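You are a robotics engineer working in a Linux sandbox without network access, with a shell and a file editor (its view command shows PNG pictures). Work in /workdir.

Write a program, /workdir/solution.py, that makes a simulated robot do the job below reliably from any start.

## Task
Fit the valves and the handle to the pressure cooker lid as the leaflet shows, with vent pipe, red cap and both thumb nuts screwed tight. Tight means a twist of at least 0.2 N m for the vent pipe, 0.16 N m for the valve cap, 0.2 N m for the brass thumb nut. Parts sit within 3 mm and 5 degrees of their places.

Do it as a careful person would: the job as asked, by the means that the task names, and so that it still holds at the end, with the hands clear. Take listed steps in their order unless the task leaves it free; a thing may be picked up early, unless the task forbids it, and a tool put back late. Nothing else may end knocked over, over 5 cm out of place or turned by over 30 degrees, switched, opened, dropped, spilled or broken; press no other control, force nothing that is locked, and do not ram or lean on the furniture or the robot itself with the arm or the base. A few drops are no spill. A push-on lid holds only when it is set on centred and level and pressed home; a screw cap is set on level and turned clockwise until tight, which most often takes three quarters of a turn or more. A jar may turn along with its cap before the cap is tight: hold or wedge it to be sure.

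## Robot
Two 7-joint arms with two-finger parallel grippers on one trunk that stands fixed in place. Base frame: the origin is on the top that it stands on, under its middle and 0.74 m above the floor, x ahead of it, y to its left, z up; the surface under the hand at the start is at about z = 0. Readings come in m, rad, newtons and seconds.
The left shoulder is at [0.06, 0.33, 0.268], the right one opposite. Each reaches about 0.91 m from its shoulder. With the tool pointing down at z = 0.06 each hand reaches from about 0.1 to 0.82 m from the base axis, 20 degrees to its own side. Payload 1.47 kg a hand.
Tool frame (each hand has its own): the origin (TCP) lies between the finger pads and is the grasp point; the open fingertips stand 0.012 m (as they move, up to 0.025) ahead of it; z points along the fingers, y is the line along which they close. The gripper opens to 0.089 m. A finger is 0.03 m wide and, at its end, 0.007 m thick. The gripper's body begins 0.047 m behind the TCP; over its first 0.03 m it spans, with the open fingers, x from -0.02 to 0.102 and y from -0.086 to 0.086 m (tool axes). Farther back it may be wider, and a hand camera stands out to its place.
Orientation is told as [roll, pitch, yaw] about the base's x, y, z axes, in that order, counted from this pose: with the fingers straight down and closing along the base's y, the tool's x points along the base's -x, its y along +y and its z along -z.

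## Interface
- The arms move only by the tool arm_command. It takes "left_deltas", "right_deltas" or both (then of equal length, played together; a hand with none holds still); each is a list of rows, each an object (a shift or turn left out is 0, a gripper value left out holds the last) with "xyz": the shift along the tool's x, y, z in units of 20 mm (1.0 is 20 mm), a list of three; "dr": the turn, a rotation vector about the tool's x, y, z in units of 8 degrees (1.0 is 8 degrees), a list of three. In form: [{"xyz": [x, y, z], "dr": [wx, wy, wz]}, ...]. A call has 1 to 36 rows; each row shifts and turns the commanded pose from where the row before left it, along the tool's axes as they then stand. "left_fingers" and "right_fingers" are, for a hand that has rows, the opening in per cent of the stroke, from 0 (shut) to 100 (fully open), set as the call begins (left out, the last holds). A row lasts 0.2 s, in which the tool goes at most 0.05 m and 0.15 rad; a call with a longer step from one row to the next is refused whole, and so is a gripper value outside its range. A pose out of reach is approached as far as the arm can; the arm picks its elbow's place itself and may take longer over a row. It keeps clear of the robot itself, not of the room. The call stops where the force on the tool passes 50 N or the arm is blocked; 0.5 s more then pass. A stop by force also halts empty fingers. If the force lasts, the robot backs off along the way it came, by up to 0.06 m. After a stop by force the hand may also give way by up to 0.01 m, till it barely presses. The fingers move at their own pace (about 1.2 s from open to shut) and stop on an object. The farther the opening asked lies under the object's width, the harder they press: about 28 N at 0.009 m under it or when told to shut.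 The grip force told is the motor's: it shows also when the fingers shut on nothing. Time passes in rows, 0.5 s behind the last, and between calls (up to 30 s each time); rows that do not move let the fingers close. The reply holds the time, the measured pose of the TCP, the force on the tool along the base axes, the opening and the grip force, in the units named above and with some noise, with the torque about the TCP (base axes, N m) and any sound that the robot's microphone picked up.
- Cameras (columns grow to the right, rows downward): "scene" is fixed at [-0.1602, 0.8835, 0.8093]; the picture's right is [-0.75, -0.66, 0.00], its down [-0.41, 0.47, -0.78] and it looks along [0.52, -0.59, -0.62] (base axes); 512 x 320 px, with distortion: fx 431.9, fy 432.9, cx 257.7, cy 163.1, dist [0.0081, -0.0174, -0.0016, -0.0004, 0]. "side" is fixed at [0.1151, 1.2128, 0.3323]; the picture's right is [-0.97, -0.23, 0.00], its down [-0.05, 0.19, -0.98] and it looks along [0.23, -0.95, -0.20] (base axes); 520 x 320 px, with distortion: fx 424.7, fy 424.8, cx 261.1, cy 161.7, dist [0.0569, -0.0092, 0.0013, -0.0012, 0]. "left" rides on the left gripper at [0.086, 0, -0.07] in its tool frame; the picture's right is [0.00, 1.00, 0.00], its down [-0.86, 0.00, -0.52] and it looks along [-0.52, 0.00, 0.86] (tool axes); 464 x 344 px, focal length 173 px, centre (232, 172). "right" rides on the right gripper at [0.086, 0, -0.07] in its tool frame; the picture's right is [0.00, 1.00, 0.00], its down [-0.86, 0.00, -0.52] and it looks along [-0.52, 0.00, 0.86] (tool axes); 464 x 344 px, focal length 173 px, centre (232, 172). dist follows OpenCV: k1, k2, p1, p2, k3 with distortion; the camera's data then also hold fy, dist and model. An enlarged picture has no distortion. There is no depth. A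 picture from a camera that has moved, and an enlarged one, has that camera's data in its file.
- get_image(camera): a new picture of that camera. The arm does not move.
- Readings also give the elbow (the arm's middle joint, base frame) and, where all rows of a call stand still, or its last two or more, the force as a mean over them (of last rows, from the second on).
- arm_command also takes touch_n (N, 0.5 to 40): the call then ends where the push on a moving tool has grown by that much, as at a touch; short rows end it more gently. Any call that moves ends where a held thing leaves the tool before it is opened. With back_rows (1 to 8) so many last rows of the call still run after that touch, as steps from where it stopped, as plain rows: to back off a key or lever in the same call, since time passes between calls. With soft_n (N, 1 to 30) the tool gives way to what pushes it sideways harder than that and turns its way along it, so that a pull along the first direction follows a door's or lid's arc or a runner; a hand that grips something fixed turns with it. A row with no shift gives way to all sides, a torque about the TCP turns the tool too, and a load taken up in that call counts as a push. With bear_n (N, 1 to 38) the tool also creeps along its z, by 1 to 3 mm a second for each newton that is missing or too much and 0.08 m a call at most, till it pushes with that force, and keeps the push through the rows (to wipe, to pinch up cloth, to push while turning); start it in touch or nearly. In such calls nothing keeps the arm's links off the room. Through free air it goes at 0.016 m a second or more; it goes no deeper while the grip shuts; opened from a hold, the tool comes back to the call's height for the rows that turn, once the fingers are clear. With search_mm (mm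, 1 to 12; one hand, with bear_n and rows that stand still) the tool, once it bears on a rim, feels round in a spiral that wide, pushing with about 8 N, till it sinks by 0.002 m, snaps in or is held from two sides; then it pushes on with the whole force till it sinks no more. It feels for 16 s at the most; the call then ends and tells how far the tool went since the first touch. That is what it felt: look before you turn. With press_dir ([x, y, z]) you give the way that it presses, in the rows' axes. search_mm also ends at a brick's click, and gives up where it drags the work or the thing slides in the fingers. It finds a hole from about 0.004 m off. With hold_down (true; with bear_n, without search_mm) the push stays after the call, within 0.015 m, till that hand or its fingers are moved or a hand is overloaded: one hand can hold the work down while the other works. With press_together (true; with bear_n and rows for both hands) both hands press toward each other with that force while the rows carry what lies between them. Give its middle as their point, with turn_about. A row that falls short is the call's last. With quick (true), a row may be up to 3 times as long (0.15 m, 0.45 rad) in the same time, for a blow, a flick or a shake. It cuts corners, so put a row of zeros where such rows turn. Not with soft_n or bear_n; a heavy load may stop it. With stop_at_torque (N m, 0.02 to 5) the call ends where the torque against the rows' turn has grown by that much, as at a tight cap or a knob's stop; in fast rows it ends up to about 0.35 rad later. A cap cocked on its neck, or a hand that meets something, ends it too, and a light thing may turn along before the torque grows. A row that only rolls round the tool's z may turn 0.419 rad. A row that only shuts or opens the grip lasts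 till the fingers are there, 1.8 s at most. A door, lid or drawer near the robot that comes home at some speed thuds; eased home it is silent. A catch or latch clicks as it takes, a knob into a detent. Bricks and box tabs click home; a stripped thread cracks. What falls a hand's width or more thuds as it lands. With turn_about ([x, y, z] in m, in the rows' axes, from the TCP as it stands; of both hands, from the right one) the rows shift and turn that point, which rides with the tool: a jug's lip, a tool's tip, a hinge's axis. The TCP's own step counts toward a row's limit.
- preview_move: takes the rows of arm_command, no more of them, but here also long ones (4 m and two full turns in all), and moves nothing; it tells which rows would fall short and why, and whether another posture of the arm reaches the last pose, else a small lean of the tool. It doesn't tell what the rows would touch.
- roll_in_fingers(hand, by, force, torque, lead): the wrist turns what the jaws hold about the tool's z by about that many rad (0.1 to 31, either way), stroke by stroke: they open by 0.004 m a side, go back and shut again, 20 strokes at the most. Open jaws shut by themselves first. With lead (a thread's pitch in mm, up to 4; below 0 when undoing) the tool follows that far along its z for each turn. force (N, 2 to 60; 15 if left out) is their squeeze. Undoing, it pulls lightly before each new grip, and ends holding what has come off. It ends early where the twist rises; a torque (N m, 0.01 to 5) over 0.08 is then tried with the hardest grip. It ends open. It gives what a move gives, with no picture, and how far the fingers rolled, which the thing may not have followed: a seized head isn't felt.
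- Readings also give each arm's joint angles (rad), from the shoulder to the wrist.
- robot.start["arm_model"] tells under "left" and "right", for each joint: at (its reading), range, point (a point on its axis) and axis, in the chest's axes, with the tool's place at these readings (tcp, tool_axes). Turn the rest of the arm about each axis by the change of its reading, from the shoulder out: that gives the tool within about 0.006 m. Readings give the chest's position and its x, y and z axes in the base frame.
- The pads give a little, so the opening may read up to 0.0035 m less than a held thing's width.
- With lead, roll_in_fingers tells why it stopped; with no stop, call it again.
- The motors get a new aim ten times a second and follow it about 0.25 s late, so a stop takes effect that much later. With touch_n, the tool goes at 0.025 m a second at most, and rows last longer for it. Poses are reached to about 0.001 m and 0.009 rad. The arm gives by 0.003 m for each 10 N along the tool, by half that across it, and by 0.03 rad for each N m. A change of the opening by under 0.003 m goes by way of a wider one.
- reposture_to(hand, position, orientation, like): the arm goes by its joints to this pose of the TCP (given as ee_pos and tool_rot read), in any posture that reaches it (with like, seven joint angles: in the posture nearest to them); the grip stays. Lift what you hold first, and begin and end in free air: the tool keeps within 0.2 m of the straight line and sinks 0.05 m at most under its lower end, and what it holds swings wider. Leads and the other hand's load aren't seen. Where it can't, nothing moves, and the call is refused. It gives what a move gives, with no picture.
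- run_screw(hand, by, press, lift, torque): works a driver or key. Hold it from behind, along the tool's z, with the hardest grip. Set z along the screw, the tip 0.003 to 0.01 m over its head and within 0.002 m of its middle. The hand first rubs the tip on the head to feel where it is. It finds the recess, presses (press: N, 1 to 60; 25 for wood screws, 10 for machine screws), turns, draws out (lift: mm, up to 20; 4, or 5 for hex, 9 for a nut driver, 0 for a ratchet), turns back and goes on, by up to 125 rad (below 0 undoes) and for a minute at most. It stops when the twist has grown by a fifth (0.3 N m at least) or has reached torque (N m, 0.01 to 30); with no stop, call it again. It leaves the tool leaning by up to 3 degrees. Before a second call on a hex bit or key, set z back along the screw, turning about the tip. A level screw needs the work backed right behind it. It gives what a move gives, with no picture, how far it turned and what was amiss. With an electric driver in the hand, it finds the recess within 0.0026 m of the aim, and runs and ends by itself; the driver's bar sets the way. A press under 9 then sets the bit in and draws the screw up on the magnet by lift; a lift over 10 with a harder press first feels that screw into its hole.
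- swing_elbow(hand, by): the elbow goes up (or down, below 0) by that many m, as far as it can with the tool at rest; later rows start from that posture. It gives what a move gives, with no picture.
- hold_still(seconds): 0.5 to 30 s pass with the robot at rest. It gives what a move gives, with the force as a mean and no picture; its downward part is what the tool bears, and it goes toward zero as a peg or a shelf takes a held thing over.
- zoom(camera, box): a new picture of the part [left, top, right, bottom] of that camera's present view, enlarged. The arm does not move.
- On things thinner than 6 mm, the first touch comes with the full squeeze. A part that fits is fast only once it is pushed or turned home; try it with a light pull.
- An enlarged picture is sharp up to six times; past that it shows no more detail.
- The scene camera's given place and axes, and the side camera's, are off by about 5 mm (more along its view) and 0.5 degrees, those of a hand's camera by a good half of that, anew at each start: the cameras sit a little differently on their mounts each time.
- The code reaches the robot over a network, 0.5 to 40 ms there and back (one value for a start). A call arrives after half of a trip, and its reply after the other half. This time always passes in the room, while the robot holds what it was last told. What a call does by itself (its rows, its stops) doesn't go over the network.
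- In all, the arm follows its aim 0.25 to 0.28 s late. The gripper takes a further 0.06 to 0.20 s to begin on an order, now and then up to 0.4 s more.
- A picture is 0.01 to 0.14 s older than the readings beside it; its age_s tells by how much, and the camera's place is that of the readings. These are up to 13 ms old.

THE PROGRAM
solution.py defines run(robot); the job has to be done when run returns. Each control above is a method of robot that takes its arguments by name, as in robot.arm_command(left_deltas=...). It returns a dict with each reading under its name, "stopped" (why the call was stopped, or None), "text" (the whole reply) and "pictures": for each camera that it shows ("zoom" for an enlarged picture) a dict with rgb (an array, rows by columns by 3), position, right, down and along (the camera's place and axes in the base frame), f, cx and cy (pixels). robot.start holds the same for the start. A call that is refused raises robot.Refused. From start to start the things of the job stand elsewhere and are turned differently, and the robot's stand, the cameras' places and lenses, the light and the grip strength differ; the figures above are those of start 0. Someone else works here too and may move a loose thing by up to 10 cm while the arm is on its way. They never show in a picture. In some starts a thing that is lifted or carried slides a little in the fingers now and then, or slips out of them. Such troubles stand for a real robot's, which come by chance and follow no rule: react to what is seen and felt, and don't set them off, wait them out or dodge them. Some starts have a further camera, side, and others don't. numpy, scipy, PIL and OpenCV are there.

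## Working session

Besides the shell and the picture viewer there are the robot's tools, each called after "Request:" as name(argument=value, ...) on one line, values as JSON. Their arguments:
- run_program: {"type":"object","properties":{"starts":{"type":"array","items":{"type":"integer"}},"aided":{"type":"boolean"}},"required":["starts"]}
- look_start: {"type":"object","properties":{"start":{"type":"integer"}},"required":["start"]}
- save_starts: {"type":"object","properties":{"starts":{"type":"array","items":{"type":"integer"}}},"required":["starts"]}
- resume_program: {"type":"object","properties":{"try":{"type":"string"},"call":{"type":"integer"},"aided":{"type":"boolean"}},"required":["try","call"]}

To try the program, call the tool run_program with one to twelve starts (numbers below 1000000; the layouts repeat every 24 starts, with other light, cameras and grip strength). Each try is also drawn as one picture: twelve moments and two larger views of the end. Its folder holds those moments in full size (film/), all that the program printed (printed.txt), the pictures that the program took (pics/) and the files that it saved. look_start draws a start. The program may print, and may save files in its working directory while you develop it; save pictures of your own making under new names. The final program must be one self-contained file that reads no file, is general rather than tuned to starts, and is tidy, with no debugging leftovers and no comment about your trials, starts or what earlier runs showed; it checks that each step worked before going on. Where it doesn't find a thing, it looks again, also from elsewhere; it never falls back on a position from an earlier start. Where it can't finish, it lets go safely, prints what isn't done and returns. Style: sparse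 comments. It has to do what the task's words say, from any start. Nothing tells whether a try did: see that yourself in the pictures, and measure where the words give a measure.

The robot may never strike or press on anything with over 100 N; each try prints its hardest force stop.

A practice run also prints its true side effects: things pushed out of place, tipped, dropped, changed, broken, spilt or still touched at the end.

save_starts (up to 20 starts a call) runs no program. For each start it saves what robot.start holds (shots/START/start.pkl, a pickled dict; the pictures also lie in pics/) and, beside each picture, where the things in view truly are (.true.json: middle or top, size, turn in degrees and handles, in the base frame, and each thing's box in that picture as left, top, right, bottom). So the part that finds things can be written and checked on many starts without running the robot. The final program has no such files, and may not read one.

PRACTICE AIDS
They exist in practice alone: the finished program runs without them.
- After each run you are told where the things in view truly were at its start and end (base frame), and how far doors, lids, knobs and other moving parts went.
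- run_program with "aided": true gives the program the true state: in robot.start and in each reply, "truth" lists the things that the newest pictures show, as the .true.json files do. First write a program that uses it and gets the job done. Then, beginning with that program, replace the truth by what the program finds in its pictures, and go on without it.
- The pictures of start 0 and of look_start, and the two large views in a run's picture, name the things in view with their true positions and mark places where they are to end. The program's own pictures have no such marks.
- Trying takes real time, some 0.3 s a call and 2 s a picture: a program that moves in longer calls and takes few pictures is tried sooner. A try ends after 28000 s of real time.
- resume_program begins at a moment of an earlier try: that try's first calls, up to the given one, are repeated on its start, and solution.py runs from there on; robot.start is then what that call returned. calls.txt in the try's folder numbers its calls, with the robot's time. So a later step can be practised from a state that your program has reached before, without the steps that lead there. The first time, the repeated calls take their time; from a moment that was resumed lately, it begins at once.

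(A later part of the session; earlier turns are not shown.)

```bash
cd /workdir && ls && wc -l src/*.py
```

```text
a.txt
b.txt
base.py
build.py
cand0.pkl
cand1.pkl
chk.py
dev.py
ed.py
fits.py
fix2.pkl
hooks.py
k_job_old.py
kin.py
lg.sh
lidmoves.py
m.png
m1.png
m2.png
ma.png
mb.png
meas.py
meas2.py
meas3.py
mont.py
mount2.pkl
nb.py
pics
probe_col.py
probe_pad.py
probe_right.py
probe_twist.py
runs
sets.py
sh.pkl
shots
show.py
solution.py
src
src_027
src_ctx5
src_ctx6
st1.txt
st2.txt
start0
stress.py
sv.py
t.py
t1.py
t10.py
t11.py
t12.py
t13.py
t14.py
t15.py
t16.py
t17.py
t18.py
t2.py
t3.py
t4.py
t5.py
t6.py
t7.py
t8.py
t9.py
t_route.py
v0.py
why.py
why2.py
x1.py
x2.py
x3.py
x4.py
    90 src/a_geom.py
   182 src/b_shapes.py
   186 src/c_view.py
    88 src/d_table.py
   127 src/e_body.py
   124 src/f_room.py
   385 src/g_arm.py
   116 src/h_grasp.py
   110 src/i_sight.py
   201 src/j_find.py
   194 src/k_scout.py
    46 src/k_wrench.py
   309 src/l_job.py
  2158 total
```

```bash
cd /workdir && cat probe_right.py && cat build.py && cat src/a_geom.py src/b_shapes.py
```

```text
def run(robot):
    job = Job(robot)
    job.scout.get_bearings(robot.start["pictures"])
    job.persist(job.scout.find_lid, tries=3)
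    job.persist(job.prepare)
    room, rnd = job.room, np.random.default_rng(int(job.room.lid.p[0] * 1e5))
    for step in STEPS[2], STEPS[2], STEPS[2], STEPS[1], STEPS[5]:
        def topple():
            for _ in range(3):
                thing = job.scout.find(step.kind)
                job.scout.examine(thing, job.arms, 0)
                if stance(thing.pose): return
                for slant in (48, -48):
                    course = cheapest(job.hold_course(a, thing, slanted_holds(thing, room.level(thing.middle), np.radians(slant)) or axial_holds(thing)) for a in job.arms)
                    if course: break
                job.take(course, thing)
                arm, load = course.arm, course.arm.load
                for spot in room.free_spots(arm.pose.p, 0.04, [arm.chain.shoulder]):
                    opts = []
                    for s in 1, -1:
                        R = about_y(s * np.radians(42)) @ TOOL_DOWN @ load.pose.R
                        if abs(R[2, 2]) < 0.3:
                            opts += placings(load, Pose(spot - R @ load.shape.middle * [1, 1, 0] + UP * (0.004 - load.shape.lowest(R)), R), rnd.permutation(YAWS)[:8])
                    c = opts and arm.best(opts, span(load) + 0.016)
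                    if c: break
                else:
                    job.put_down(arm); raise Failed("no toppling")
                arm.travel(c); arm.move(c.poses[1], touch_n=3); arm.let_go()
                return
        def right():
            arm = job.fetch(step)
            trace("RIGHTED", kind=step.kind)
            job.put_down(arm)
        try:
            trace("=====", step="topple " + step.kind)
            job.persist(topple, tries=2)
            trace("=====", step="right " + step.kind)
            job.persist(right, tries=4)
        except Failed as e:
            trace("GAVE UP", why=str(e)); job.withdraw()
"""build.py [final] [extra files]: concatenates src/*.py (+ dev hooks unless final) into solution.py"""
import glob,sys,re
final='final' in sys.argv
text=''.join(open(f).read() for f in sorted(glob.glob('/workdir/src/*.py')))
if final:
    text='\n'.join(l for l in text.split('\n') if not re.match(r'\s*(note|trace)\(',l))
else:
    text+=open('/workdir/hooks.py').read()
    for f in sys.argv[1:]: text+=open('/workdir/'+f).read()
compile(text,'solution.py','exec')
open('/workdir/solution.py','w').write(text)
print(len(text.split('\n')),'lines')
"""Fits washer, vent pipe, plunger, cap, handle, thumb nuts and weight to the pressure cooker lid."""
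from collections import Counter, namedtuple
from contextlib import suppress
from functools import cache
from itertools import product

import cv2
import numpy as np
from scipy.optimize import least_squares
from scipy.spatial.distance import cdist
from scipy.spatial.transform import Rotation

MM = 0.001
UP = np.array([0.0, 0.0, 1.0])
TOOL_DOWN = np.diag([-1.0, 1.0, -1.0])


class Failed(Exception):
    """A step did not work."""


class Blocked(Failed):
    """An arm has found no way."""


def unit(v):
    return v / np.maximum(np.linalg.norm(v, axis=-1, keepdims=True), 1e-12)


def wrap(angle):
    return (angle + np.pi) % (2 * np.pi) - np.pi


def turn(vector):
    return cv2.Rodrigues(np.array(vector, float))[0]


def turn_of(matrix):
    return Rotation.from_matrix(matrix).as_rotvec()


def about_z(angle):
    return turn([0, 0, angle])


def about_y(angle):
    return turn([0, angle, 0])


def heading(v):
    return np.arctan2(v[1], v[0])


def angle_between(a, b):
    return np.arccos(np.clip(unit(a) @ unit(b), -1, 1))


class Pose:
    def __init__(self, p=(0, 0, 0), R=np.eye(3)):
        self.p, self.R = np.array(p, float), np.array(R, float)

    def __matmul__(self, other):
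        return Pose(self(other.p), self.R @ other.R)

    def __call__(self, points):
        return np.asarray(points) @ self.R.T + self.p

    def inverse(self):
        return Pose(-self.R.T @ self.p, self.R.T)

    def shifted(self, by):
        return Pose(self.p + by, self.R)

    @property
    def axis(self):
        return self.R[:, 2]


def aligning(a, b):
    """The shortest turn that takes direction a to direction b."""
    return turn(unit(np.cross(a, b)) * angle_between(a, b))


def tool_pose(p, yaw):
    return Pose(p, about_z(yaw) @ TOOL_DOWN)


def yaw_of(tool):
    return heading(tool.R[:, 1]) - np.pi / 2


# ---------------------------------------------------------------- shapes (sizes in mm)

def circle(r, z, x=0.0, y=0.0, count=48):
    a = np.linspace(0, 2 * np.pi, count, endpoint=False)
    return (np.c_[x + r * np.cos(a), y + r * np.sin(a), np.full(count, z)],
            np.c_[-np.sin(a), np.cos(a), np.zeros(count)])


def line(a, b, spacing):
    count = max(2, int(np.linalg.norm(b - a) / spacing))
    t = (np.arange(count)[:, None] + 0.5) / count
    return a + t * (b - a), np.tile(unit(b - a), (count, 1))


def gap_of(excess):
    """Signed distance to a solid from how far a point lies beyond each of its faces."""
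    return np.linalg.norm(np.maximum(excess, 0), axis=-1) + np.minimum(excess.max(-1), 0)


class Shape:
    def contour(self, eye):
        """Points and tangents of the edges that show from eye."""
        P, T = (np.vstack(x) for x in zip(*self.edges(eye)))
        steps = np.geomspace(0.5 * MM, 2 * self.reach, 24)[:, None, None]
        shown = ~self.inside(P + steps * unit(eye - P)).any(0)
        return P[shown], T[shown]

    def inside(self, P):
        return self.distance(P) < -0.1 * MM


class Round(Shape):
    """A turned part: (radius, height) from foot to top, which of these show as rims, and its bores."""

    def __init__(self, profile, rims, bores=()):
        self.profile = np.array(profile, float) * MM
        self.rims = [self.profile[i] for i in rims]
        self.bores = [np.array(b) * MM for b in bores]
        self.radius, self.height = self.profile.max(0)
        self.middle = UP * self.height / 2
        self.reach = np.hypot(self.radius, self.height / 2)
        self.corners = np.vstack([circle(r, z, count=12)[0] for r, z in self.profile])
        self.walls = [(a, b) for a, b in zip(self.profile, self.profile[1:]) if b[1] > a[1]]
        self.pieces = [np.vstack([circle(*a)[0], circle(*b)[0]]) for a, b in self.walls]

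    def inside(self, P):
        r = np.interp(P[..., 2], self.profile[:, 1], self.profile[:, 0])
        return (np.abs(P[..., 2] - self.height / 2) < self.height / 2 - 0.1 * MM) & (
            np.hypot(P[..., 0], P[..., 1]) < r - 0.1 * MM)

    def distance(self, P):
        r, z = np.hypot(P[..., 0], P[..., 1]), P[..., 2]
        return np.min([gap_of(np.stack([r - max(a[0], b[0]), a[1] - z, z - b[1]], -1))
                       for a, b in self.walls], axis=0)

    def edges(self, eye):
        spacing = self.radius / 8
        rims = self.rims + [(r, z) for r, z in self.bores if (eye[2] > z) == (z > 0)]
        out = [circle(r, z, count=max(10, int(2 * np.pi * r / spacing))) for r, z in rims]
        for (r0, z0), (r1, z1) in self.walls:
            c = (r0 + (r1 - r0) / (z1 - z0) * (eye[2] - z0)) / (np.hypot(*eye[:2]) + 1e-9)
            if z1 - z0 > 3.5 * MM and abs(c) < 1:
                for a in heading(eye) + np.arccos(c) * np.array([-1, 1]):
                    d = np.array([np.cos(a), np.sin(a), 0])
                    out.append(line(r0 * d + z0 * UP, r1 * d + z1 * UP, spacing))
        return out

    def lowest(self, R):
        return (self.profile[:, 1] * R[2, 2] - self.profile[:, 0] * np.hypot(*R[2, :2])).min()


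class Blocks(Shape):
    """A part made of boxes (x0, x1, y0, y1, z0, z1, rounding of the corners) and its holes (r, z, x, y)."""

    def __init__(self, boxes, holes=()):
        boxes = np.array(boxes, float) * MM
        self.low, self.high, self.rounding = boxes[:, 0:6:2], boxes[:, 1:6:2], boxes[:, 6]
        self.holes = [np.array(h) * MM for h in holes]
        self.middle = (self.low.min(0) + self.high.max(0)) / 2
        self.height = self.high[:, 2].max()
        self.reach = np.linalg.norm(self.high.max(0) - self.middle)
        ends = np.array([np.where([i & 1, i & 2, i & 4], b, a) for a, b in zip(self.low, self.high) for i in range(8)])
        self.corners = np.linspace(ends[::2], ends[1::2], 4).reshape(-1, 3)
        self.pieces = ends.reshape(-1, 8, 3)

    def distance(self, P):
        P = P[..., None, :]
        return gap_of(np.maximum(self.low - P, P - self.high)).min(-1)

    def edges(self, eye):
        out = [circle(*hole, count=20) for hole in self.holes if (eye[2] > hole[1]) == (hole[1] > 0)]
        for low, high, rounding in zip(self.low, self.high, self.rounding):
            for k, i, j in (0, 1, 2), (1, 2, 0), (2, 0, 1):
                for si, sj in (0, 0), (0, 1), (1, 0), (1, 1):
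                    a, b = low.copy(), high.copy()
                    a[i] = b[i] = (low, high)[si][i]
                    a[j] = b[j] = (low, high)[sj][j]
                    a[k], b[k] = a[k] + rounding, b[k] - rounding
                    outline = ((eye[i] > a[i]) == si) != ((eye[j] > a[j]) == sj)
                    if outline and b[k] - a[k] > 5 * MM:
                        P, T = line(a, b, self.reach / 35)
                        alone = (gap_of(np.maximum(self.low - P[:, None], P[:, None] - self.high)) < 1e-4).sum(1) < 2
                        out.append((P[alone], T[alone]))
        return out

    def lowest(self, R):
        return (self.corners @ R[2]).min()


class Easel(Shape):
    """A sheet that leans back on its stand."""

    def __init__(self, half_width, half_depth, top):
        self.sheet = np.array([[-half_width, -half_depth, 0], [half_width, -half_depth, 0],
                               [half_width, *top], [-half_width, *top]]) * MM
        self.pieces = [np.vstack([self.sheet, self.sheet[:2] * [1, -1, 1]])]
        self.middle = self.sheet.mean(0)
        self.reach = np.linalg.norm(self.sheet[0] - self.middle)
        self.normal = unit(np.cross(self.sheet[1] - self.sheet[0], self.sheet[3] - self.sheet[0]))

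    def distance(self, P):
        return np.max([np.abs(P[..., 0]) - self.sheet[1, 0], (P - self.middle) @ self.normal,
                       P[..., 1] + self.sheet[0, 1], P[..., 2] - self.sheet[2, 2]], axis=0)

    def edges(self, eye):
        return [line(a, b, 6 * MM) for a, b in zip(self.sheet, np.roll(self.sheet, 1, 0))]


class Assembly(Shape):
    """Shapes at their poses; only those in drawn count for the edges."""

    def __init__(self, members, drawn=None):
        self.members, self.drawn = members, drawn or members
        self.middle = np.mean([pose(shape.middle) for shape, pose in self.drawn], axis=0)
        self.reach = max(np.linalg.norm(pose(shape.middle) - self.middle) + shape.reach for shape, pose in members)

    def inside(self, P):
        return np.any([shape.inside(pose.inverse()(P)) for shape, pose in self.members], axis=0)

    def edges(self, eye):
        return [(pose(P), T @ pose.R.T) for shape, pose in self.drawn for P, T in shape.edges(pose.inverse()(eye))]


SHAPES = {
    "washer": Round([(12.9, 0), (12.9, 0.6), (12.9, 3.8)], [1, 2], [(5.3, 3.8), (5.3, 0)]),
    "vent pipe": Round([(13.3, 0), (13.3, 14), (3.55, 14.6), (3.55, 35.2), (1.8, 39.3)], [0, 1, 2, 4], [(5, 0)]),
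    "plunger": Round([(3.9, 0), (3.9, 11.4), (6.4, 11.4), (6.4, 21.2), (5.2, 22.9)], [0, 2, 3, 4]),
    "cap": Round([(13.7, 0), (13.7, 26.2), (13.2, 29.4), (5, 31)], [0, 1, 2], [(8.5, 0)]),
    "handle": Blocks([(41, 104, -15, 15, 0, 6, 7), (-104, -41, -15, 15, 0, 6, 7),
                      (41, 50, -11, 11, 6, 39, 2), (-50, -41, -11, 11, 6, 39, 2),
                      (-50, 50, -11.2, 11.2, 39, 49.2, 4)],
                     [(4, z, x, 0) for x in (-85.5, 85.5) for z in (0, 6)]),
    "nut": Round([(7.2, 0), (7.2, 3.6), (12.6, 3.6), (12.6, 14.9)], [0, 1, 2, 3], [(3.8, 14.9), (3.8, 0)]),
    "weight": Round([(15.9, 0), (15.9, 19), (15.7, 21.4), (7.3, 21.4), (10.7, 34), (8.9, 37.3)],
                    [0, 2, 3, 4, 5], [(4, 0)]),
}
LID = Round([(152, 0), (152, 13), (142, 14), (142, 22), (120, 36.5)], [1])
STUB = Round([(4.85, 0), (4.85, 0.8), (4.85, 8.2), (3.9, 8.2), (3.9, 10.9)], [1, 2, 4])
SEAT = Round([(8, 0), (8, 0.4), (7.8, 13.1)], [1, 2], [(4.5, 13.1)])
STUD = Round([(3, 0), (3, 22), (2, 23.5)], [2])
ON_LID = {name: (shape, Pose([x * MM, y * MM, LID.height])) for name, shape, x, y in [
    ("stub", STUB, -50, 55), ("seat", SEAT, 50, 55), ("stud 1", STUD, -85.5, -35), ("stud 2", STUD, 85.5, -35)]}
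BOARD = Blocks([(-75, 75, -55, 55, 0, 8, 1), (-49.5, -40.5, 6, 50, 8, 16, 1), (37, 53, 20, 36, 8, 20, 8)])
LEAFLET = Easel(210, 97, (50, 265))
HANDLE_HOLES = np.array([[-85.5, 0, 0], [85.5, 0, 0]]) * MM
WASHER_ON_BOARD = np.array([-45, 28, 16]) * MM


# marks: what is looked at to aim. Heights of the part's foot above the lid: where it meets its fitting, where it has
# entered, where it sits before any screwing, and where it ends.
Step = namedtuple("Step", "name kind marks spot meets enters sits rise pitch")
STEPS = [Step(name, kind, marks, np.array(spot) * MM, *np.array(sizes) * MM) for name, kind, marks, spot, sizes in [
    ("washer", "washer", ["stub"], (-50, 55), (10.9, 6.5, 2.5, 0, 0)),
    ("vent pipe", "vent pipe", ["washer"], (-50, 55), (10.9, 9.3, 7.5, 3, 1.5)),
    ("plunger", "plunger", ["seat"], (50, 55), (13.1, 9, 2, 2, 0)),
    ("cap", "cap", ["seat"], (50, 55), (24.5, 10, 6, 1.8, 1.5)),
    ("handle", "handle", ["stud 1", "stud 2"], (0, -35), (23.5, 12, 0, 0, 0)),
    ("first thumb nut", "nut", ["stud 1"], (-85.5, -35), (23.5, 18, 13, 7.2, 1)),
    ("second thumb nut", "nut", ["stud 2"], (85.5, -35), (23.5, 18, 13, 7.2, 1)),
    ("weight", "weight", ["vent pipe"], (-50, 55), (42.3, 34, 25.3, 25.3, 0))]]
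TIGHT = 0.2  # N m
```

```bash
cd /workdir && cat src/c_view.py src/d_table.py src/e_body.py
```

```text
# ---------------------------------------------------------------- pictures

RESTING = np.array([5 * MM, 5 * MM, 0, 0, 0, 0.1])
LOOSE = np.array([5 * MM, 5 * MM, 4 * MM, 0.1, 0.1, 0.1])


class View:
    """A picture with its camera; mount is the camera's error in its own axes."""

    def __init__(self, picture, mount=Pose()):
        self.rgb = picture["rgb"]
        self.size = np.array(self.rgb.shape[1::-1])
        self.f = np.array([picture["f"], picture.get("fy", picture["f"])])
        self.centre = np.array([picture["cx"], picture["cy"]]) - 0.5
        self.dist = np.array(picture.get("dist", np.zeros(5)))
        axes = np.c_[picture["right"], picture["down"], picture["along"]]
        self.told = Pose(picture["position"], Rotation.from_matrix(axes).as_matrix())
        self.pose = self.told @ mount
        self.log = np.log(self.rgb.astype(np.float32) + 20)
        self.smooth = cv2.GaussianBlur(self.log, (0, 0), 1.0)
        self.blind = np.zeros(self.rgb.shape[:2], np.uint8)
        self.edge_maps = cache(self.edge_maps)

    def bend(self, xy):
        r2 = np.minimum((xy ** 2).sum(-1, keepdims=True), 1)
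        return 1 + r2 * (self.dist[0] + r2 * self.dist[1])

    def depth(self, P):
        return (P - self.pose.p) @ self.pose.axis

    def pixel(self, P):
        d = (P - self.pose.p) @ self.pose.R
        xy = d[..., :2] / np.maximum(d[..., 2:], 1e-6)
        return self.centre + self.f * xy * self.bend(xy)

    def on_level(self, uv, z):
        xy = (np.asarray(uv) - self.centre) / self.f
        xy = xy / self.bend(xy)
        ray = np.concatenate([xy, np.ones_like(xy[..., :1])], -1) @ self.pose.R.T
        return self.pose.p + ray * (z - self.pose.p[2]) / np.minimum(ray[..., 2:], -1e-3)

    def shows(self, uv, border=0):
        i = np.clip(uv, 0, self.size - 1).round().astype(int)
        within = ((uv >= border) & (uv <= self.size - 1 - border)).all(-1)
        return within & (self.blind[i[..., 1], i[..., 0]] == 0)

    def cover(self, balls):
        """A mask of the pixels that balls hide."""
        mask = np.zeros_like(self.blind)
        balls = balls[self.depth(balls[:, :3]) > 1.1 * balls[:, 3]]
        ray = balls[:, :3] - self.pose.p
        u = unit(np.cross(ray, self.pose.R[:, 0] + 0.01))
        v = unit(np.cross(ray, u))
        ring = circle(1.08, 0, count=10)[0]
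        rims = balls[:, None, :3] + balls[:, None, 3:] * (ring[:, :1] * u[:, None] + ring[:, 1:2] * v[:, None])
        for rim in np.clip(self.pixel(rims), -1e4, 1e4):
            cv2.fillConvexPoly(mask, rim.round().astype(np.int32), 1)
        return mask

    def silhouette(self, pieces, pose):
        mask = np.zeros_like(self.blind)
        for piece in pieces:
            points = pose(piece)
            points = points[self.depth(points) > 0.01]
            if len(points) > 2:
                hull = cv2.convexHull(np.clip(self.pixel(points), -1e4, 1e4).round().astype(np.int32))
                cv2.fillConvexPoly(mask, hull, 1)
        return mask > 0

    def sample(self, image, uv):
        uv = np.clip(uv, -1e4, 1e4).astype(np.float32)
        grid = uv if uv.ndim == 3 else uv[None]
        values = cv2.remap(image, grid[..., 0], grid[..., 1], cv2.INTER_LINEAR, borderMode=cv2.BORDER_REPLICATE)
        return values if uv.ndim == 3 else values[0]

    def outline(self, shape, pose):
        """A shape's edges in the world and in the picture, with their normals there."""
        P, T = shape.contour(pose.inverse()(self.pose.p))
        P = pose(P)
        uv = self.pixel(P)
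        t = unit(self.pixel(P + 1e-4 * T @ pose.R.T) - uv)
        return P, uv, np.c_[-t[:, 1], t[:, 0]]

    def nearest_edges(self, uv, normal, reach):
        offsets = np.arange(-reach - 1, reach + 1.1, 0.5)
        values = self.sample(self.smooth, uv[:, None] + offsets[:, None] * normal[:, None])
        slope = np.linalg.norm(values[:, 2:] - values[:, :-2], axis=2)
        before, here, after = slope[:, :-2], slope[:, 1:-1], slope[:, 2:]
        offsets = offsets[2:-2]
        merit = np.sqrt(here) * ((here >= before) & (here >= after)) * np.exp(-0.5 * (offsets / reach) ** 2)
        pick = np.arange(len(uv)), merit.argmax(1)
        bow = np.minimum(before[pick] - 2 * here[pick] + after[pick], -1e-6)
        found = merit[pick] > 0
        shift = offsets[pick[1]] + found * 0.25 * (before[pick] - after[pick]) / bow
        return shift, found * np.clip((here[pick] - 0.015) / 0.06, 0, 1)

    def edge_terms(self, shape, pose, reach):
        """For each edge point: where it is, its error in pixels, the error's gradient and a weight."""
        P, uv, normal = self.outline(shape, pose)
        shown = self.shows(uv, 2)
        if shown.sum() < 8:
            return np.zeros((0, 3)), np.zeros(0), np.zeros((0, 3)), np.zeros(0)
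        P, uv, normal = P[shown], uv[shown], normal[shown]
        shift, strength = self.nearest_edges(uv, normal, reach)
        gradient = np.stack([((self.pixel(P + d) - uv) * normal).sum(1) for d in np.eye(3) * 1e-5], 1) / 1e-5
        return P, shift, gradient, strength

    def support(self, shape, pose):
        """The share of a shape's edges that the picture bears out, and their length in the picture."""
        P, shift, _, strength = self.edge_terms(shape, pose, 2)
        if len(P) < 0.5 * len(self.outline(shape, pose)[0]) or not len(P):
            return 0.0
        return float((strength * np.exp(-0.5 * (shift / 1.6) ** 2)).mean())

    def edge_maps(self, step):
        """Edge strength in eight directions, at one pixel in step."""
        small = cv2.resize(cv2.GaussianBlur(self.log, (0, 0), 0.5 * step), None, fx=1 / step, fy=1 / step,
                           interpolation=cv2.INTER_AREA)
        gx, gy = cv2.Sobel(small, -1, 1, 0) / 8, cv2.Sobel(small, -1, 0, 1) / 8
        along = [np.linalg.norm(gx * np.cos(a) + gy * np.sin(a), axis=2) for a in np.arange(8) * np.pi / 8]
        maps = [np.tanh(np.maximum(along[k] - along[k - 4], 0) / 0.07) for k in range(8)]
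        return np.array([m - 0.6 * cv2.blur(m, (9, 9)) for m in maps], np.float32)


def solve_weighted(J, error, weight, prior, x, reach):
    """A robust least-squares step from x, drawn toward zero by prior."""
    step = np.zeros(len(x))
    for _ in range(4):
        w = weight / (1 + ((error - J @ step) / max(0.7, reach / 3)) ** 2)
        step = np.linalg.solve(J.T @ (w[:, None] * J) + np.diag(prior), J.T @ (w * error) - prior * x)
    return step


def refine(views, shape, pose, slack, axes=np.eye(3), reaches=(8, 5, 3, 2, 2)):
    """Fits a pose to the edges. slack: how far it may shift along and turn about axes."""
    x, start, pivot = np.zeros(6), pose, pose(shape.middle)
    prior = 1 / np.maximum(slack, 1e-5) ** 2
    for reach in reaches:
        P, shift, gradient, strength = (np.concatenate(a) for a in
                                        zip(*[v.edge_terms(shape, pose, reach) for v in views]))
        if len(P) < 8:
            break
        J = np.c_[gradient @ axes, np.cross(P - pose(shape.middle), gradient) @ axes]
        x += solve_weighted(J, shift, strength * 40 / len(P), prior, x, reach)
        R = turn(axes @ x[3:]) @ start.R
        pose = Pose(pivot + axes @ x[:3] - R @ shape.middle, R)
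    return pose


def locate(view, shape, pose, within):
    """Looks for a shape near a pose, resting in the same way; also tells how well it fits."""
    fits = [refine([view], shape, slide(view, shape, [pose], reach, 1)[0], RESTING) for reach in (within, within / 4)]
    return max(((fit, view.support(shape, fit)) for fit in fits), key=lambda rated: rated[1])


def triangulate(views, shape, pose, within):
    """The pose near a given one, at any height and tilt, that fits several views."""
    middle = pose(shape.middle)
    rays = [unit(slide(view, shape, [pose], within, 1)[0](shape.middle) - view.pose.p) for view in views]
    across = [np.eye(3) - np.outer(ray, ray) for ray in rays]
    shift = np.linalg.solve(sum(across) + 0.002 * np.eye(3), sum(a @ (v.pose.p - middle) for a, v in zip(across, views)))
    return refine(views, shape, pose.shifted(shift), LOOSE)


def slide(view, shape, guesses, within, keep=3):
    """Slides each guessed pose over the picture, by up to within (m); the best few, at their own heights."""
    scale = view.f[0] / view.depth(guesses[0](shape.middle))
    step = int(np.clip(round(scale * min(shape.reach, 0.02) / 25), 1, 3))
    span = int(np.clip(within * scale / step, 2, view.size[0] / step))
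    maps = np.pad(view.edge_maps(step), ((0, 0), (2 * span, 2 * span), (2 * span, 2 * span)))
    rated = []
    for guess in guesses:
        _, uv, normal = view.outline(shape, guess)
        cells = ((uv + 0.5) / step - 0.5).round().astype(int) + span
        bins = (np.arctan2(normal[:, 1], normal[:, 0]) * 8 / np.pi).round().astype(int) % 8
        total = np.zeros((2 * span + 1, 2 * span + 1), np.float32)
        for (u, v), k in zip(cells, bins):
            if 0 <= u < maps.shape[2] - 2 * span and 0 <= v < maps.shape[1] - 2 * span:
                total += maps[k, v:v + 2 * span + 1, u:u + 2 * span + 1]
        _, best, _, at = cv2.minMaxLoc(total)
        middle = guess(shape.middle)
        moved = view.on_level(view.pixel(middle) + (np.array(at) - span) * step, middle[2])
        rated.append((best / (len(uv) + 20), guess.shifted(moved - middle)))
    return [pose for _, pose in sorted(rated, key=lambda r: -r[0])[:keep]]


# ---------------------------------------------------------------- the table from above

def chroma(rgb, blur=0.7):
    """Log ratios red/green and green/blue."""
    log = np.log(cv2.GaussianBlur(rgb.astype(np.float32), (0, 0), blur) + 4)
    return log[..., :2] - log[..., 1:]


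def wood_and_grey(view):
    """The chroma of the table and of colourless things in a wide picture."""
    c = chroma(view.rgb).reshape(-1, 2)
    level = np.percentile(c[:, 0], 95) - 0.12
    for _ in range(5):
        wood, grey = np.median(c[c[:, 0] > level], axis=0), np.median(c[c[:, 0] <= level], axis=0)
        level = 0.55 * wood[0] + 0.45 * grey[0]
    return wood, grey


class TableMap:
    """Where pictures have shown bare wood."""
    CELL = 0.005
    LOW = np.array([-0.8, -1.3])
    COUNT = (420, 520)

    def __init__(self):
        cells = np.stack(np.meshgrid(*map(np.arange, self.COUNT), indexing="ij"), -1)
        self.points = np.dstack([self.LOW + cells * self.CELL, np.zeros(self.COUNT)])
        self.wood = np.zeros(self.COUNT, bool)
        self.other = np.zeros(self.COUNT, bool)
        self.sure = np.zeros(self.COUNT, bool)

    def add(self, view):
        wood, grey = wood_and_grey(view)
        if wood[0] - grey[0] < 0.15:
            return
        uv = view.pixel(self.points)
        ray = unit(self.points - view.pose.p)
        shown = view.shows(uv, 1) & (ray[..., 2] < -0.3) & (ray @ view.pose.axis > 0.4)
        woody = view.sample(chroma(view.rgb)[..., 0], uv) > 0.55 * wood[0] + 0.45 * grey[0]
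        self.other |= shown & ~woody
        found = cv2.morphologyEx((shown & woody).astype(np.uint8), cv2.MORPH_OPEN, np.ones((5, 5)))
        _, labels, stats, _ = cv2.connectedComponentsWithStats(found)
        found = (found > 0) & (stats[labels, cv2.CC_STAT_AREA] * self.CELL ** 2 > 0.02)
        self.wood |= found
        doubt = 0.007 * view.pose.p[2] / np.maximum(ray[..., 2] ** 2, 0.09)
        self.sure |= cv2.distanceTransform(found.astype(np.uint8), cv2.DIST_L2, 3) * self.CELL > doubt

    def outline(self):
        """The middle, axes and half sides of the rectangle round the wood."""
        middle, sides, angle = cv2.minAreaRect(self.points[self.sure][:, :2].astype(np.float32))
        return Pose([*middle, 0], about_z(np.radians(angle))), np.array(sides) / 2

    def match(self, covered, bare, inset):
        """The place, at least inset within the table, that best suits a pattern of covered and bare cells."""
        frame, half = self.outline()
        box = tuple(slice(i.min(), i.max() + 1) for i in np.nonzero(self.wood))
        wood, points = self.wood[box].astype(np.float32), self.points[box]
        hidden = (self.other & ~self.wood)[box].astype(np.float32)
        covered, bare = covered / covered.sum(), bare / bare.sum()
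        rating = (cv2.filter2D(wood, -1, bare - 2 * covered, borderType=cv2.BORDER_CONSTANT)
                  + cv2.filter2D(hidden, -1, covered, borderType=cv2.BORDER_CONSTANT))
        rating[(np.abs(frame.inverse()(points)[..., :2]) > half - inset).any(-1)] = -1
        best = np.unravel_index(rating.argmax(), rating.shape)
        return rating[best], points[best].copy()

    def offsets(self, half):
        steps = np.arange(-half, half + 1) * self.CELL
        return np.stack(np.meshgrid(steps, steps, indexing="ij"), -1)

    def lid(self):
        r = np.linalg.norm(self.offsets(40), axis=2)
        return self.match(r < LID.radius, (r > LID.radius + 0.008) & (r < LID.radius + 0.04), 0.14)

    def leaflet(self, lid):
        """The leaflet's stand, which faces the lid; y points to its back."""
        rated = [(-1, Pose())]
        square = heading(self.outline()[0].R[:, 0]) + np.arange(4)[:, None] * np.pi / 2
        for yaw in (square + np.radians(np.arange(-15, 16, 3))).ravel():
            R = about_z(yaw)
            x, y = np.moveaxis(self.offsets(54) @ R[:2, :2], -1, 0)
            stand = (np.abs(x) < 0.21) & (np.abs(y) < 0.096)
            beside = (np.abs(x) < 0.24) & (y > -0.126) & (y < -0.06) & ~stand
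            rating, place = self.match(stand & (y < 0), beside, 0.05)
            if (place - lid) @ R[:, 1] > 0.2:
                rated.append((rating, Pose(place, R)))
        return max(rated, key=lambda r: r[0])


# ---------------------------------------------------------------- the robot's body

HAND_CAMERA = Pose([0.086, 0, -0.07], about_y(np.radians(-31.1)) @ about_z(np.pi / 2))
STROKE = 0.089
PAD_INSET = 1.5 * MM  # the pads end this far behind the fingertips


def fingertip(width):
    """How far the fingertips stand ahead of the TCP."""
    return np.interp(width, [0, 0.013, 0.022, 0.031, 0.045, 0.062, 0.089],
                     [0.0243, 0.0254, 0.0254, 0.0248, 0.0235, 0.0206, 0.0124])


def beads(a, b, radius, count):
    a, b = np.array([*a, radius]), np.array([*b, radius])
    return a + np.arange(count)[:, None] / (count - 1) * (b - a)


@cache
def finger_balls(width):
    """Balls (x, y, z, r) in the tool frame that fill the fingers."""
    tip, half, out = fingertip(width), width / 2, []
    for side in -1, 1:
        for back, r in (0.0035, 0.0035), (0.010, 0.0038), (0.018, 0.0045), (0.027, 0.006), (0.037, 0.007):
            y = side * (half + r)
            out.append(beads([r - 0.015, y, tip - back], [0.015 - r, y, tip - back], r, 5 if r < 0.005 else 3))
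        for y in side * (half + 0.001), side * (half + 0.006):
            out.append(beads([-0.014, y, tip - 0.001], [0.014, y, tip - 0.001], 0.001, 7))
    return np.vstack(out)


@cache
def hand_balls(width):
    """The same for knuckles, body, camera and wrist."""
    tip, half = fingertip(width), width / 2
    out = [beads([0.086, 0, -0.072], [0.04, 0, -0.12], 0.022, 4), beads([0, 0, -0.13], [0, 0, -0.26], 0.047, 4),
           beads([-0.05, 0, -0.09], [-0.05, 0, -0.12], 0.027, 2)]
    for side in -1, 1:
        out += [beads([0, side * (half + 0.016), tip - 0.055], [0, side * (half + 0.026), tip - 0.075], 0.018, 3),
                beads([0, side * (half + 0.026), tip - 0.075], [0, side * 0.035, -0.085], 0.018, 3),
                [[0, side * 0.016, -0.087, 0.038]]]
    return np.vstack(out)


PALM = [0, 0, -0.06, 0.055]
OPEN_HAND = np.vstack([hand_balls(STROKE), [*HAND_CAMERA.p, 0.033]])
MAST = np.vstack([beads([0, 0, 0.02], [0, 0, 0.07], 0.05, 3), beads([0.03, 0, 0.1], [-0.09, 0, 0.1], 0.04, 5),
                  beads([0, 0, 0.11], [-0.17, 0, 0.75], 0.028, 18), beads([-0.17, 0, 0.8], [-0.05, 0, 0.95], 0.1, 3)])


def placed(pose, balls):
    return np.c_[pose(balls[:, :3]), balls[:, 3]]


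def lowest(balls):
    return (balls[:, 2] - balls[:, 3]).min()


def ball_gap(a, b):
    return (cdist(a[:, :3], b[:, :3]) - a[:, 3:] - b[:, 3]).min()


class Chain:
    """The kinematics of an arm."""

    def __init__(self, model, chest):
        self.at, self.range = np.array(model["at"]), np.array(model["range"])
        self.points, self.axes = chest(model["point"]), unit(np.array(model["axis"]) @ chest.R.T)
        self.tool = chest @ Pose(model["tcp"], Rotation.from_matrix(np.array(model["tool_axes"]).T).as_matrix())
        self.cross = np.array([np.cross(np.eye(3), a) for a in self.axes])
        self.shoulder, self.sense = self.points[0], np.sign(self.axes[6] @ self.tool.axis)
        foot = self.shoulder * [1, 1, 0]
        self.column = np.vstack([beads(foot + 0.02 * UP, foot + 0.28 * UP, 0.05, 11),
                                 beads(foot + [0.013, 0, 0.02], foot + [0.013, 0, 0.065], 0.05, 3),
                                 [[*(foot - 0.03 * UP), 0.072], [*(foot + [-0.075, 0, 0.03]), 0.035]]])
        self.turret = np.array([[*(self.shoulder + 0.05 * UP), 0.14]])

    def forward(self, q):
        """The tool's pose, and a point on each joint's axis and its direction."""
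        a = (np.asarray(q) - self.at)[:, None, None]
        turns = np.eye(3) + np.sin(a) * self.cross + (1 - np.cos(a)) * self.cross @ self.cross
        R, t, points, axes = np.eye(3), np.zeros(3), [], []
        for point, axis, step in zip(self.points, self.axes, turns):
            points.append(R @ point + t)
            axes.append(R @ axis)
            R = R @ step
            t = points[-1] - R @ point
        return Pose(t, R) @ self.tool, np.array(points), np.array(axes)

    def inverse(self, goal, q=None, swivel=0.0):
        """Joints for a tool pose, near q or else with the elbow up; None if there are none."""
        away = goal.p - 0.247 * goal.axis - self.shoulder
        if np.linalg.norm(away) > 0.725:
            return None
        if q is None:
            far = np.linalg.norm(away[:2])
            q = [np.sign(self.axes[0, 2]) * heading(away), 3 * far - 1.3, swivel, 3.6 - 3.3 * far, 0, 0.9, 0]
            q[6] = self.spin_for(q, goal)
        q, free = np.array(q, float), [0, 1, 3, 4, 5, 6]
        for _ in range(30):
            pose, points, axes = self.forward(q)
            error = np.r_[goal.p - pose.p, 0.3 * cv2.Rodrigues(goal.R @ pose.R.T)[0].ravel()]
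            if np.linalg.norm(error) < 3e-4:
                q = wrap(q)
                return q if ((q > self.range[:, 0] + 0.05) & (q < self.range[:, 1] - 0.05)).all() else None
            J = np.vstack([np.cross(axes, pose.p - points).T, 0.3 * axes.T])[:, free]
            step = J.T @ np.linalg.solve(J @ J.T + 1e-4 * np.eye(6), error)
            q[free] += step * min(1, 0.5 / np.abs(step).max())
        return None

    def spin_for(self, q, goal):
        return self.sense * heading(self.forward(q)[0].R.T @ goal.R[:, 0])

    def links(self, q):
        """The tool's pose and balls for the upper arm and for the forearm."""
        pose, (shoulder, _, upper, elbow, wrist, _, flange), axes = self.forward(q)
        up, out = unit(upper - shoulder), axes[4] * np.sign(axes[4] @ (wrist - elbow))
        axes = axes * np.sign(axes[0, 2])
        bend, root = shoulder + 0.07 * axes[1], wrist - 0.24 * out
        upper_arm = [beads(bend, bend + 0.1 * up, 0.052, 3), beads(shoulder + 0.16 * up, elbow, 0.052, 4)]
        forearm = [beads(elbow - 0.065 * axes[3], root - 0.04 * axes[3], 0.05, 3),
                   beads(root, wrist - 0.12 * out, 0.046, 3),
                   beads(wrist - 0.09 * out - 0.04 * axes[5], wrist - 0.06 * axes[5], 0.042, 3),
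                   beads(wrist, flange - 0.097 * pose.axis, 0.044, 3)]
        return pose, np.vstack(upper_arm), np.vstack(forearm)
```

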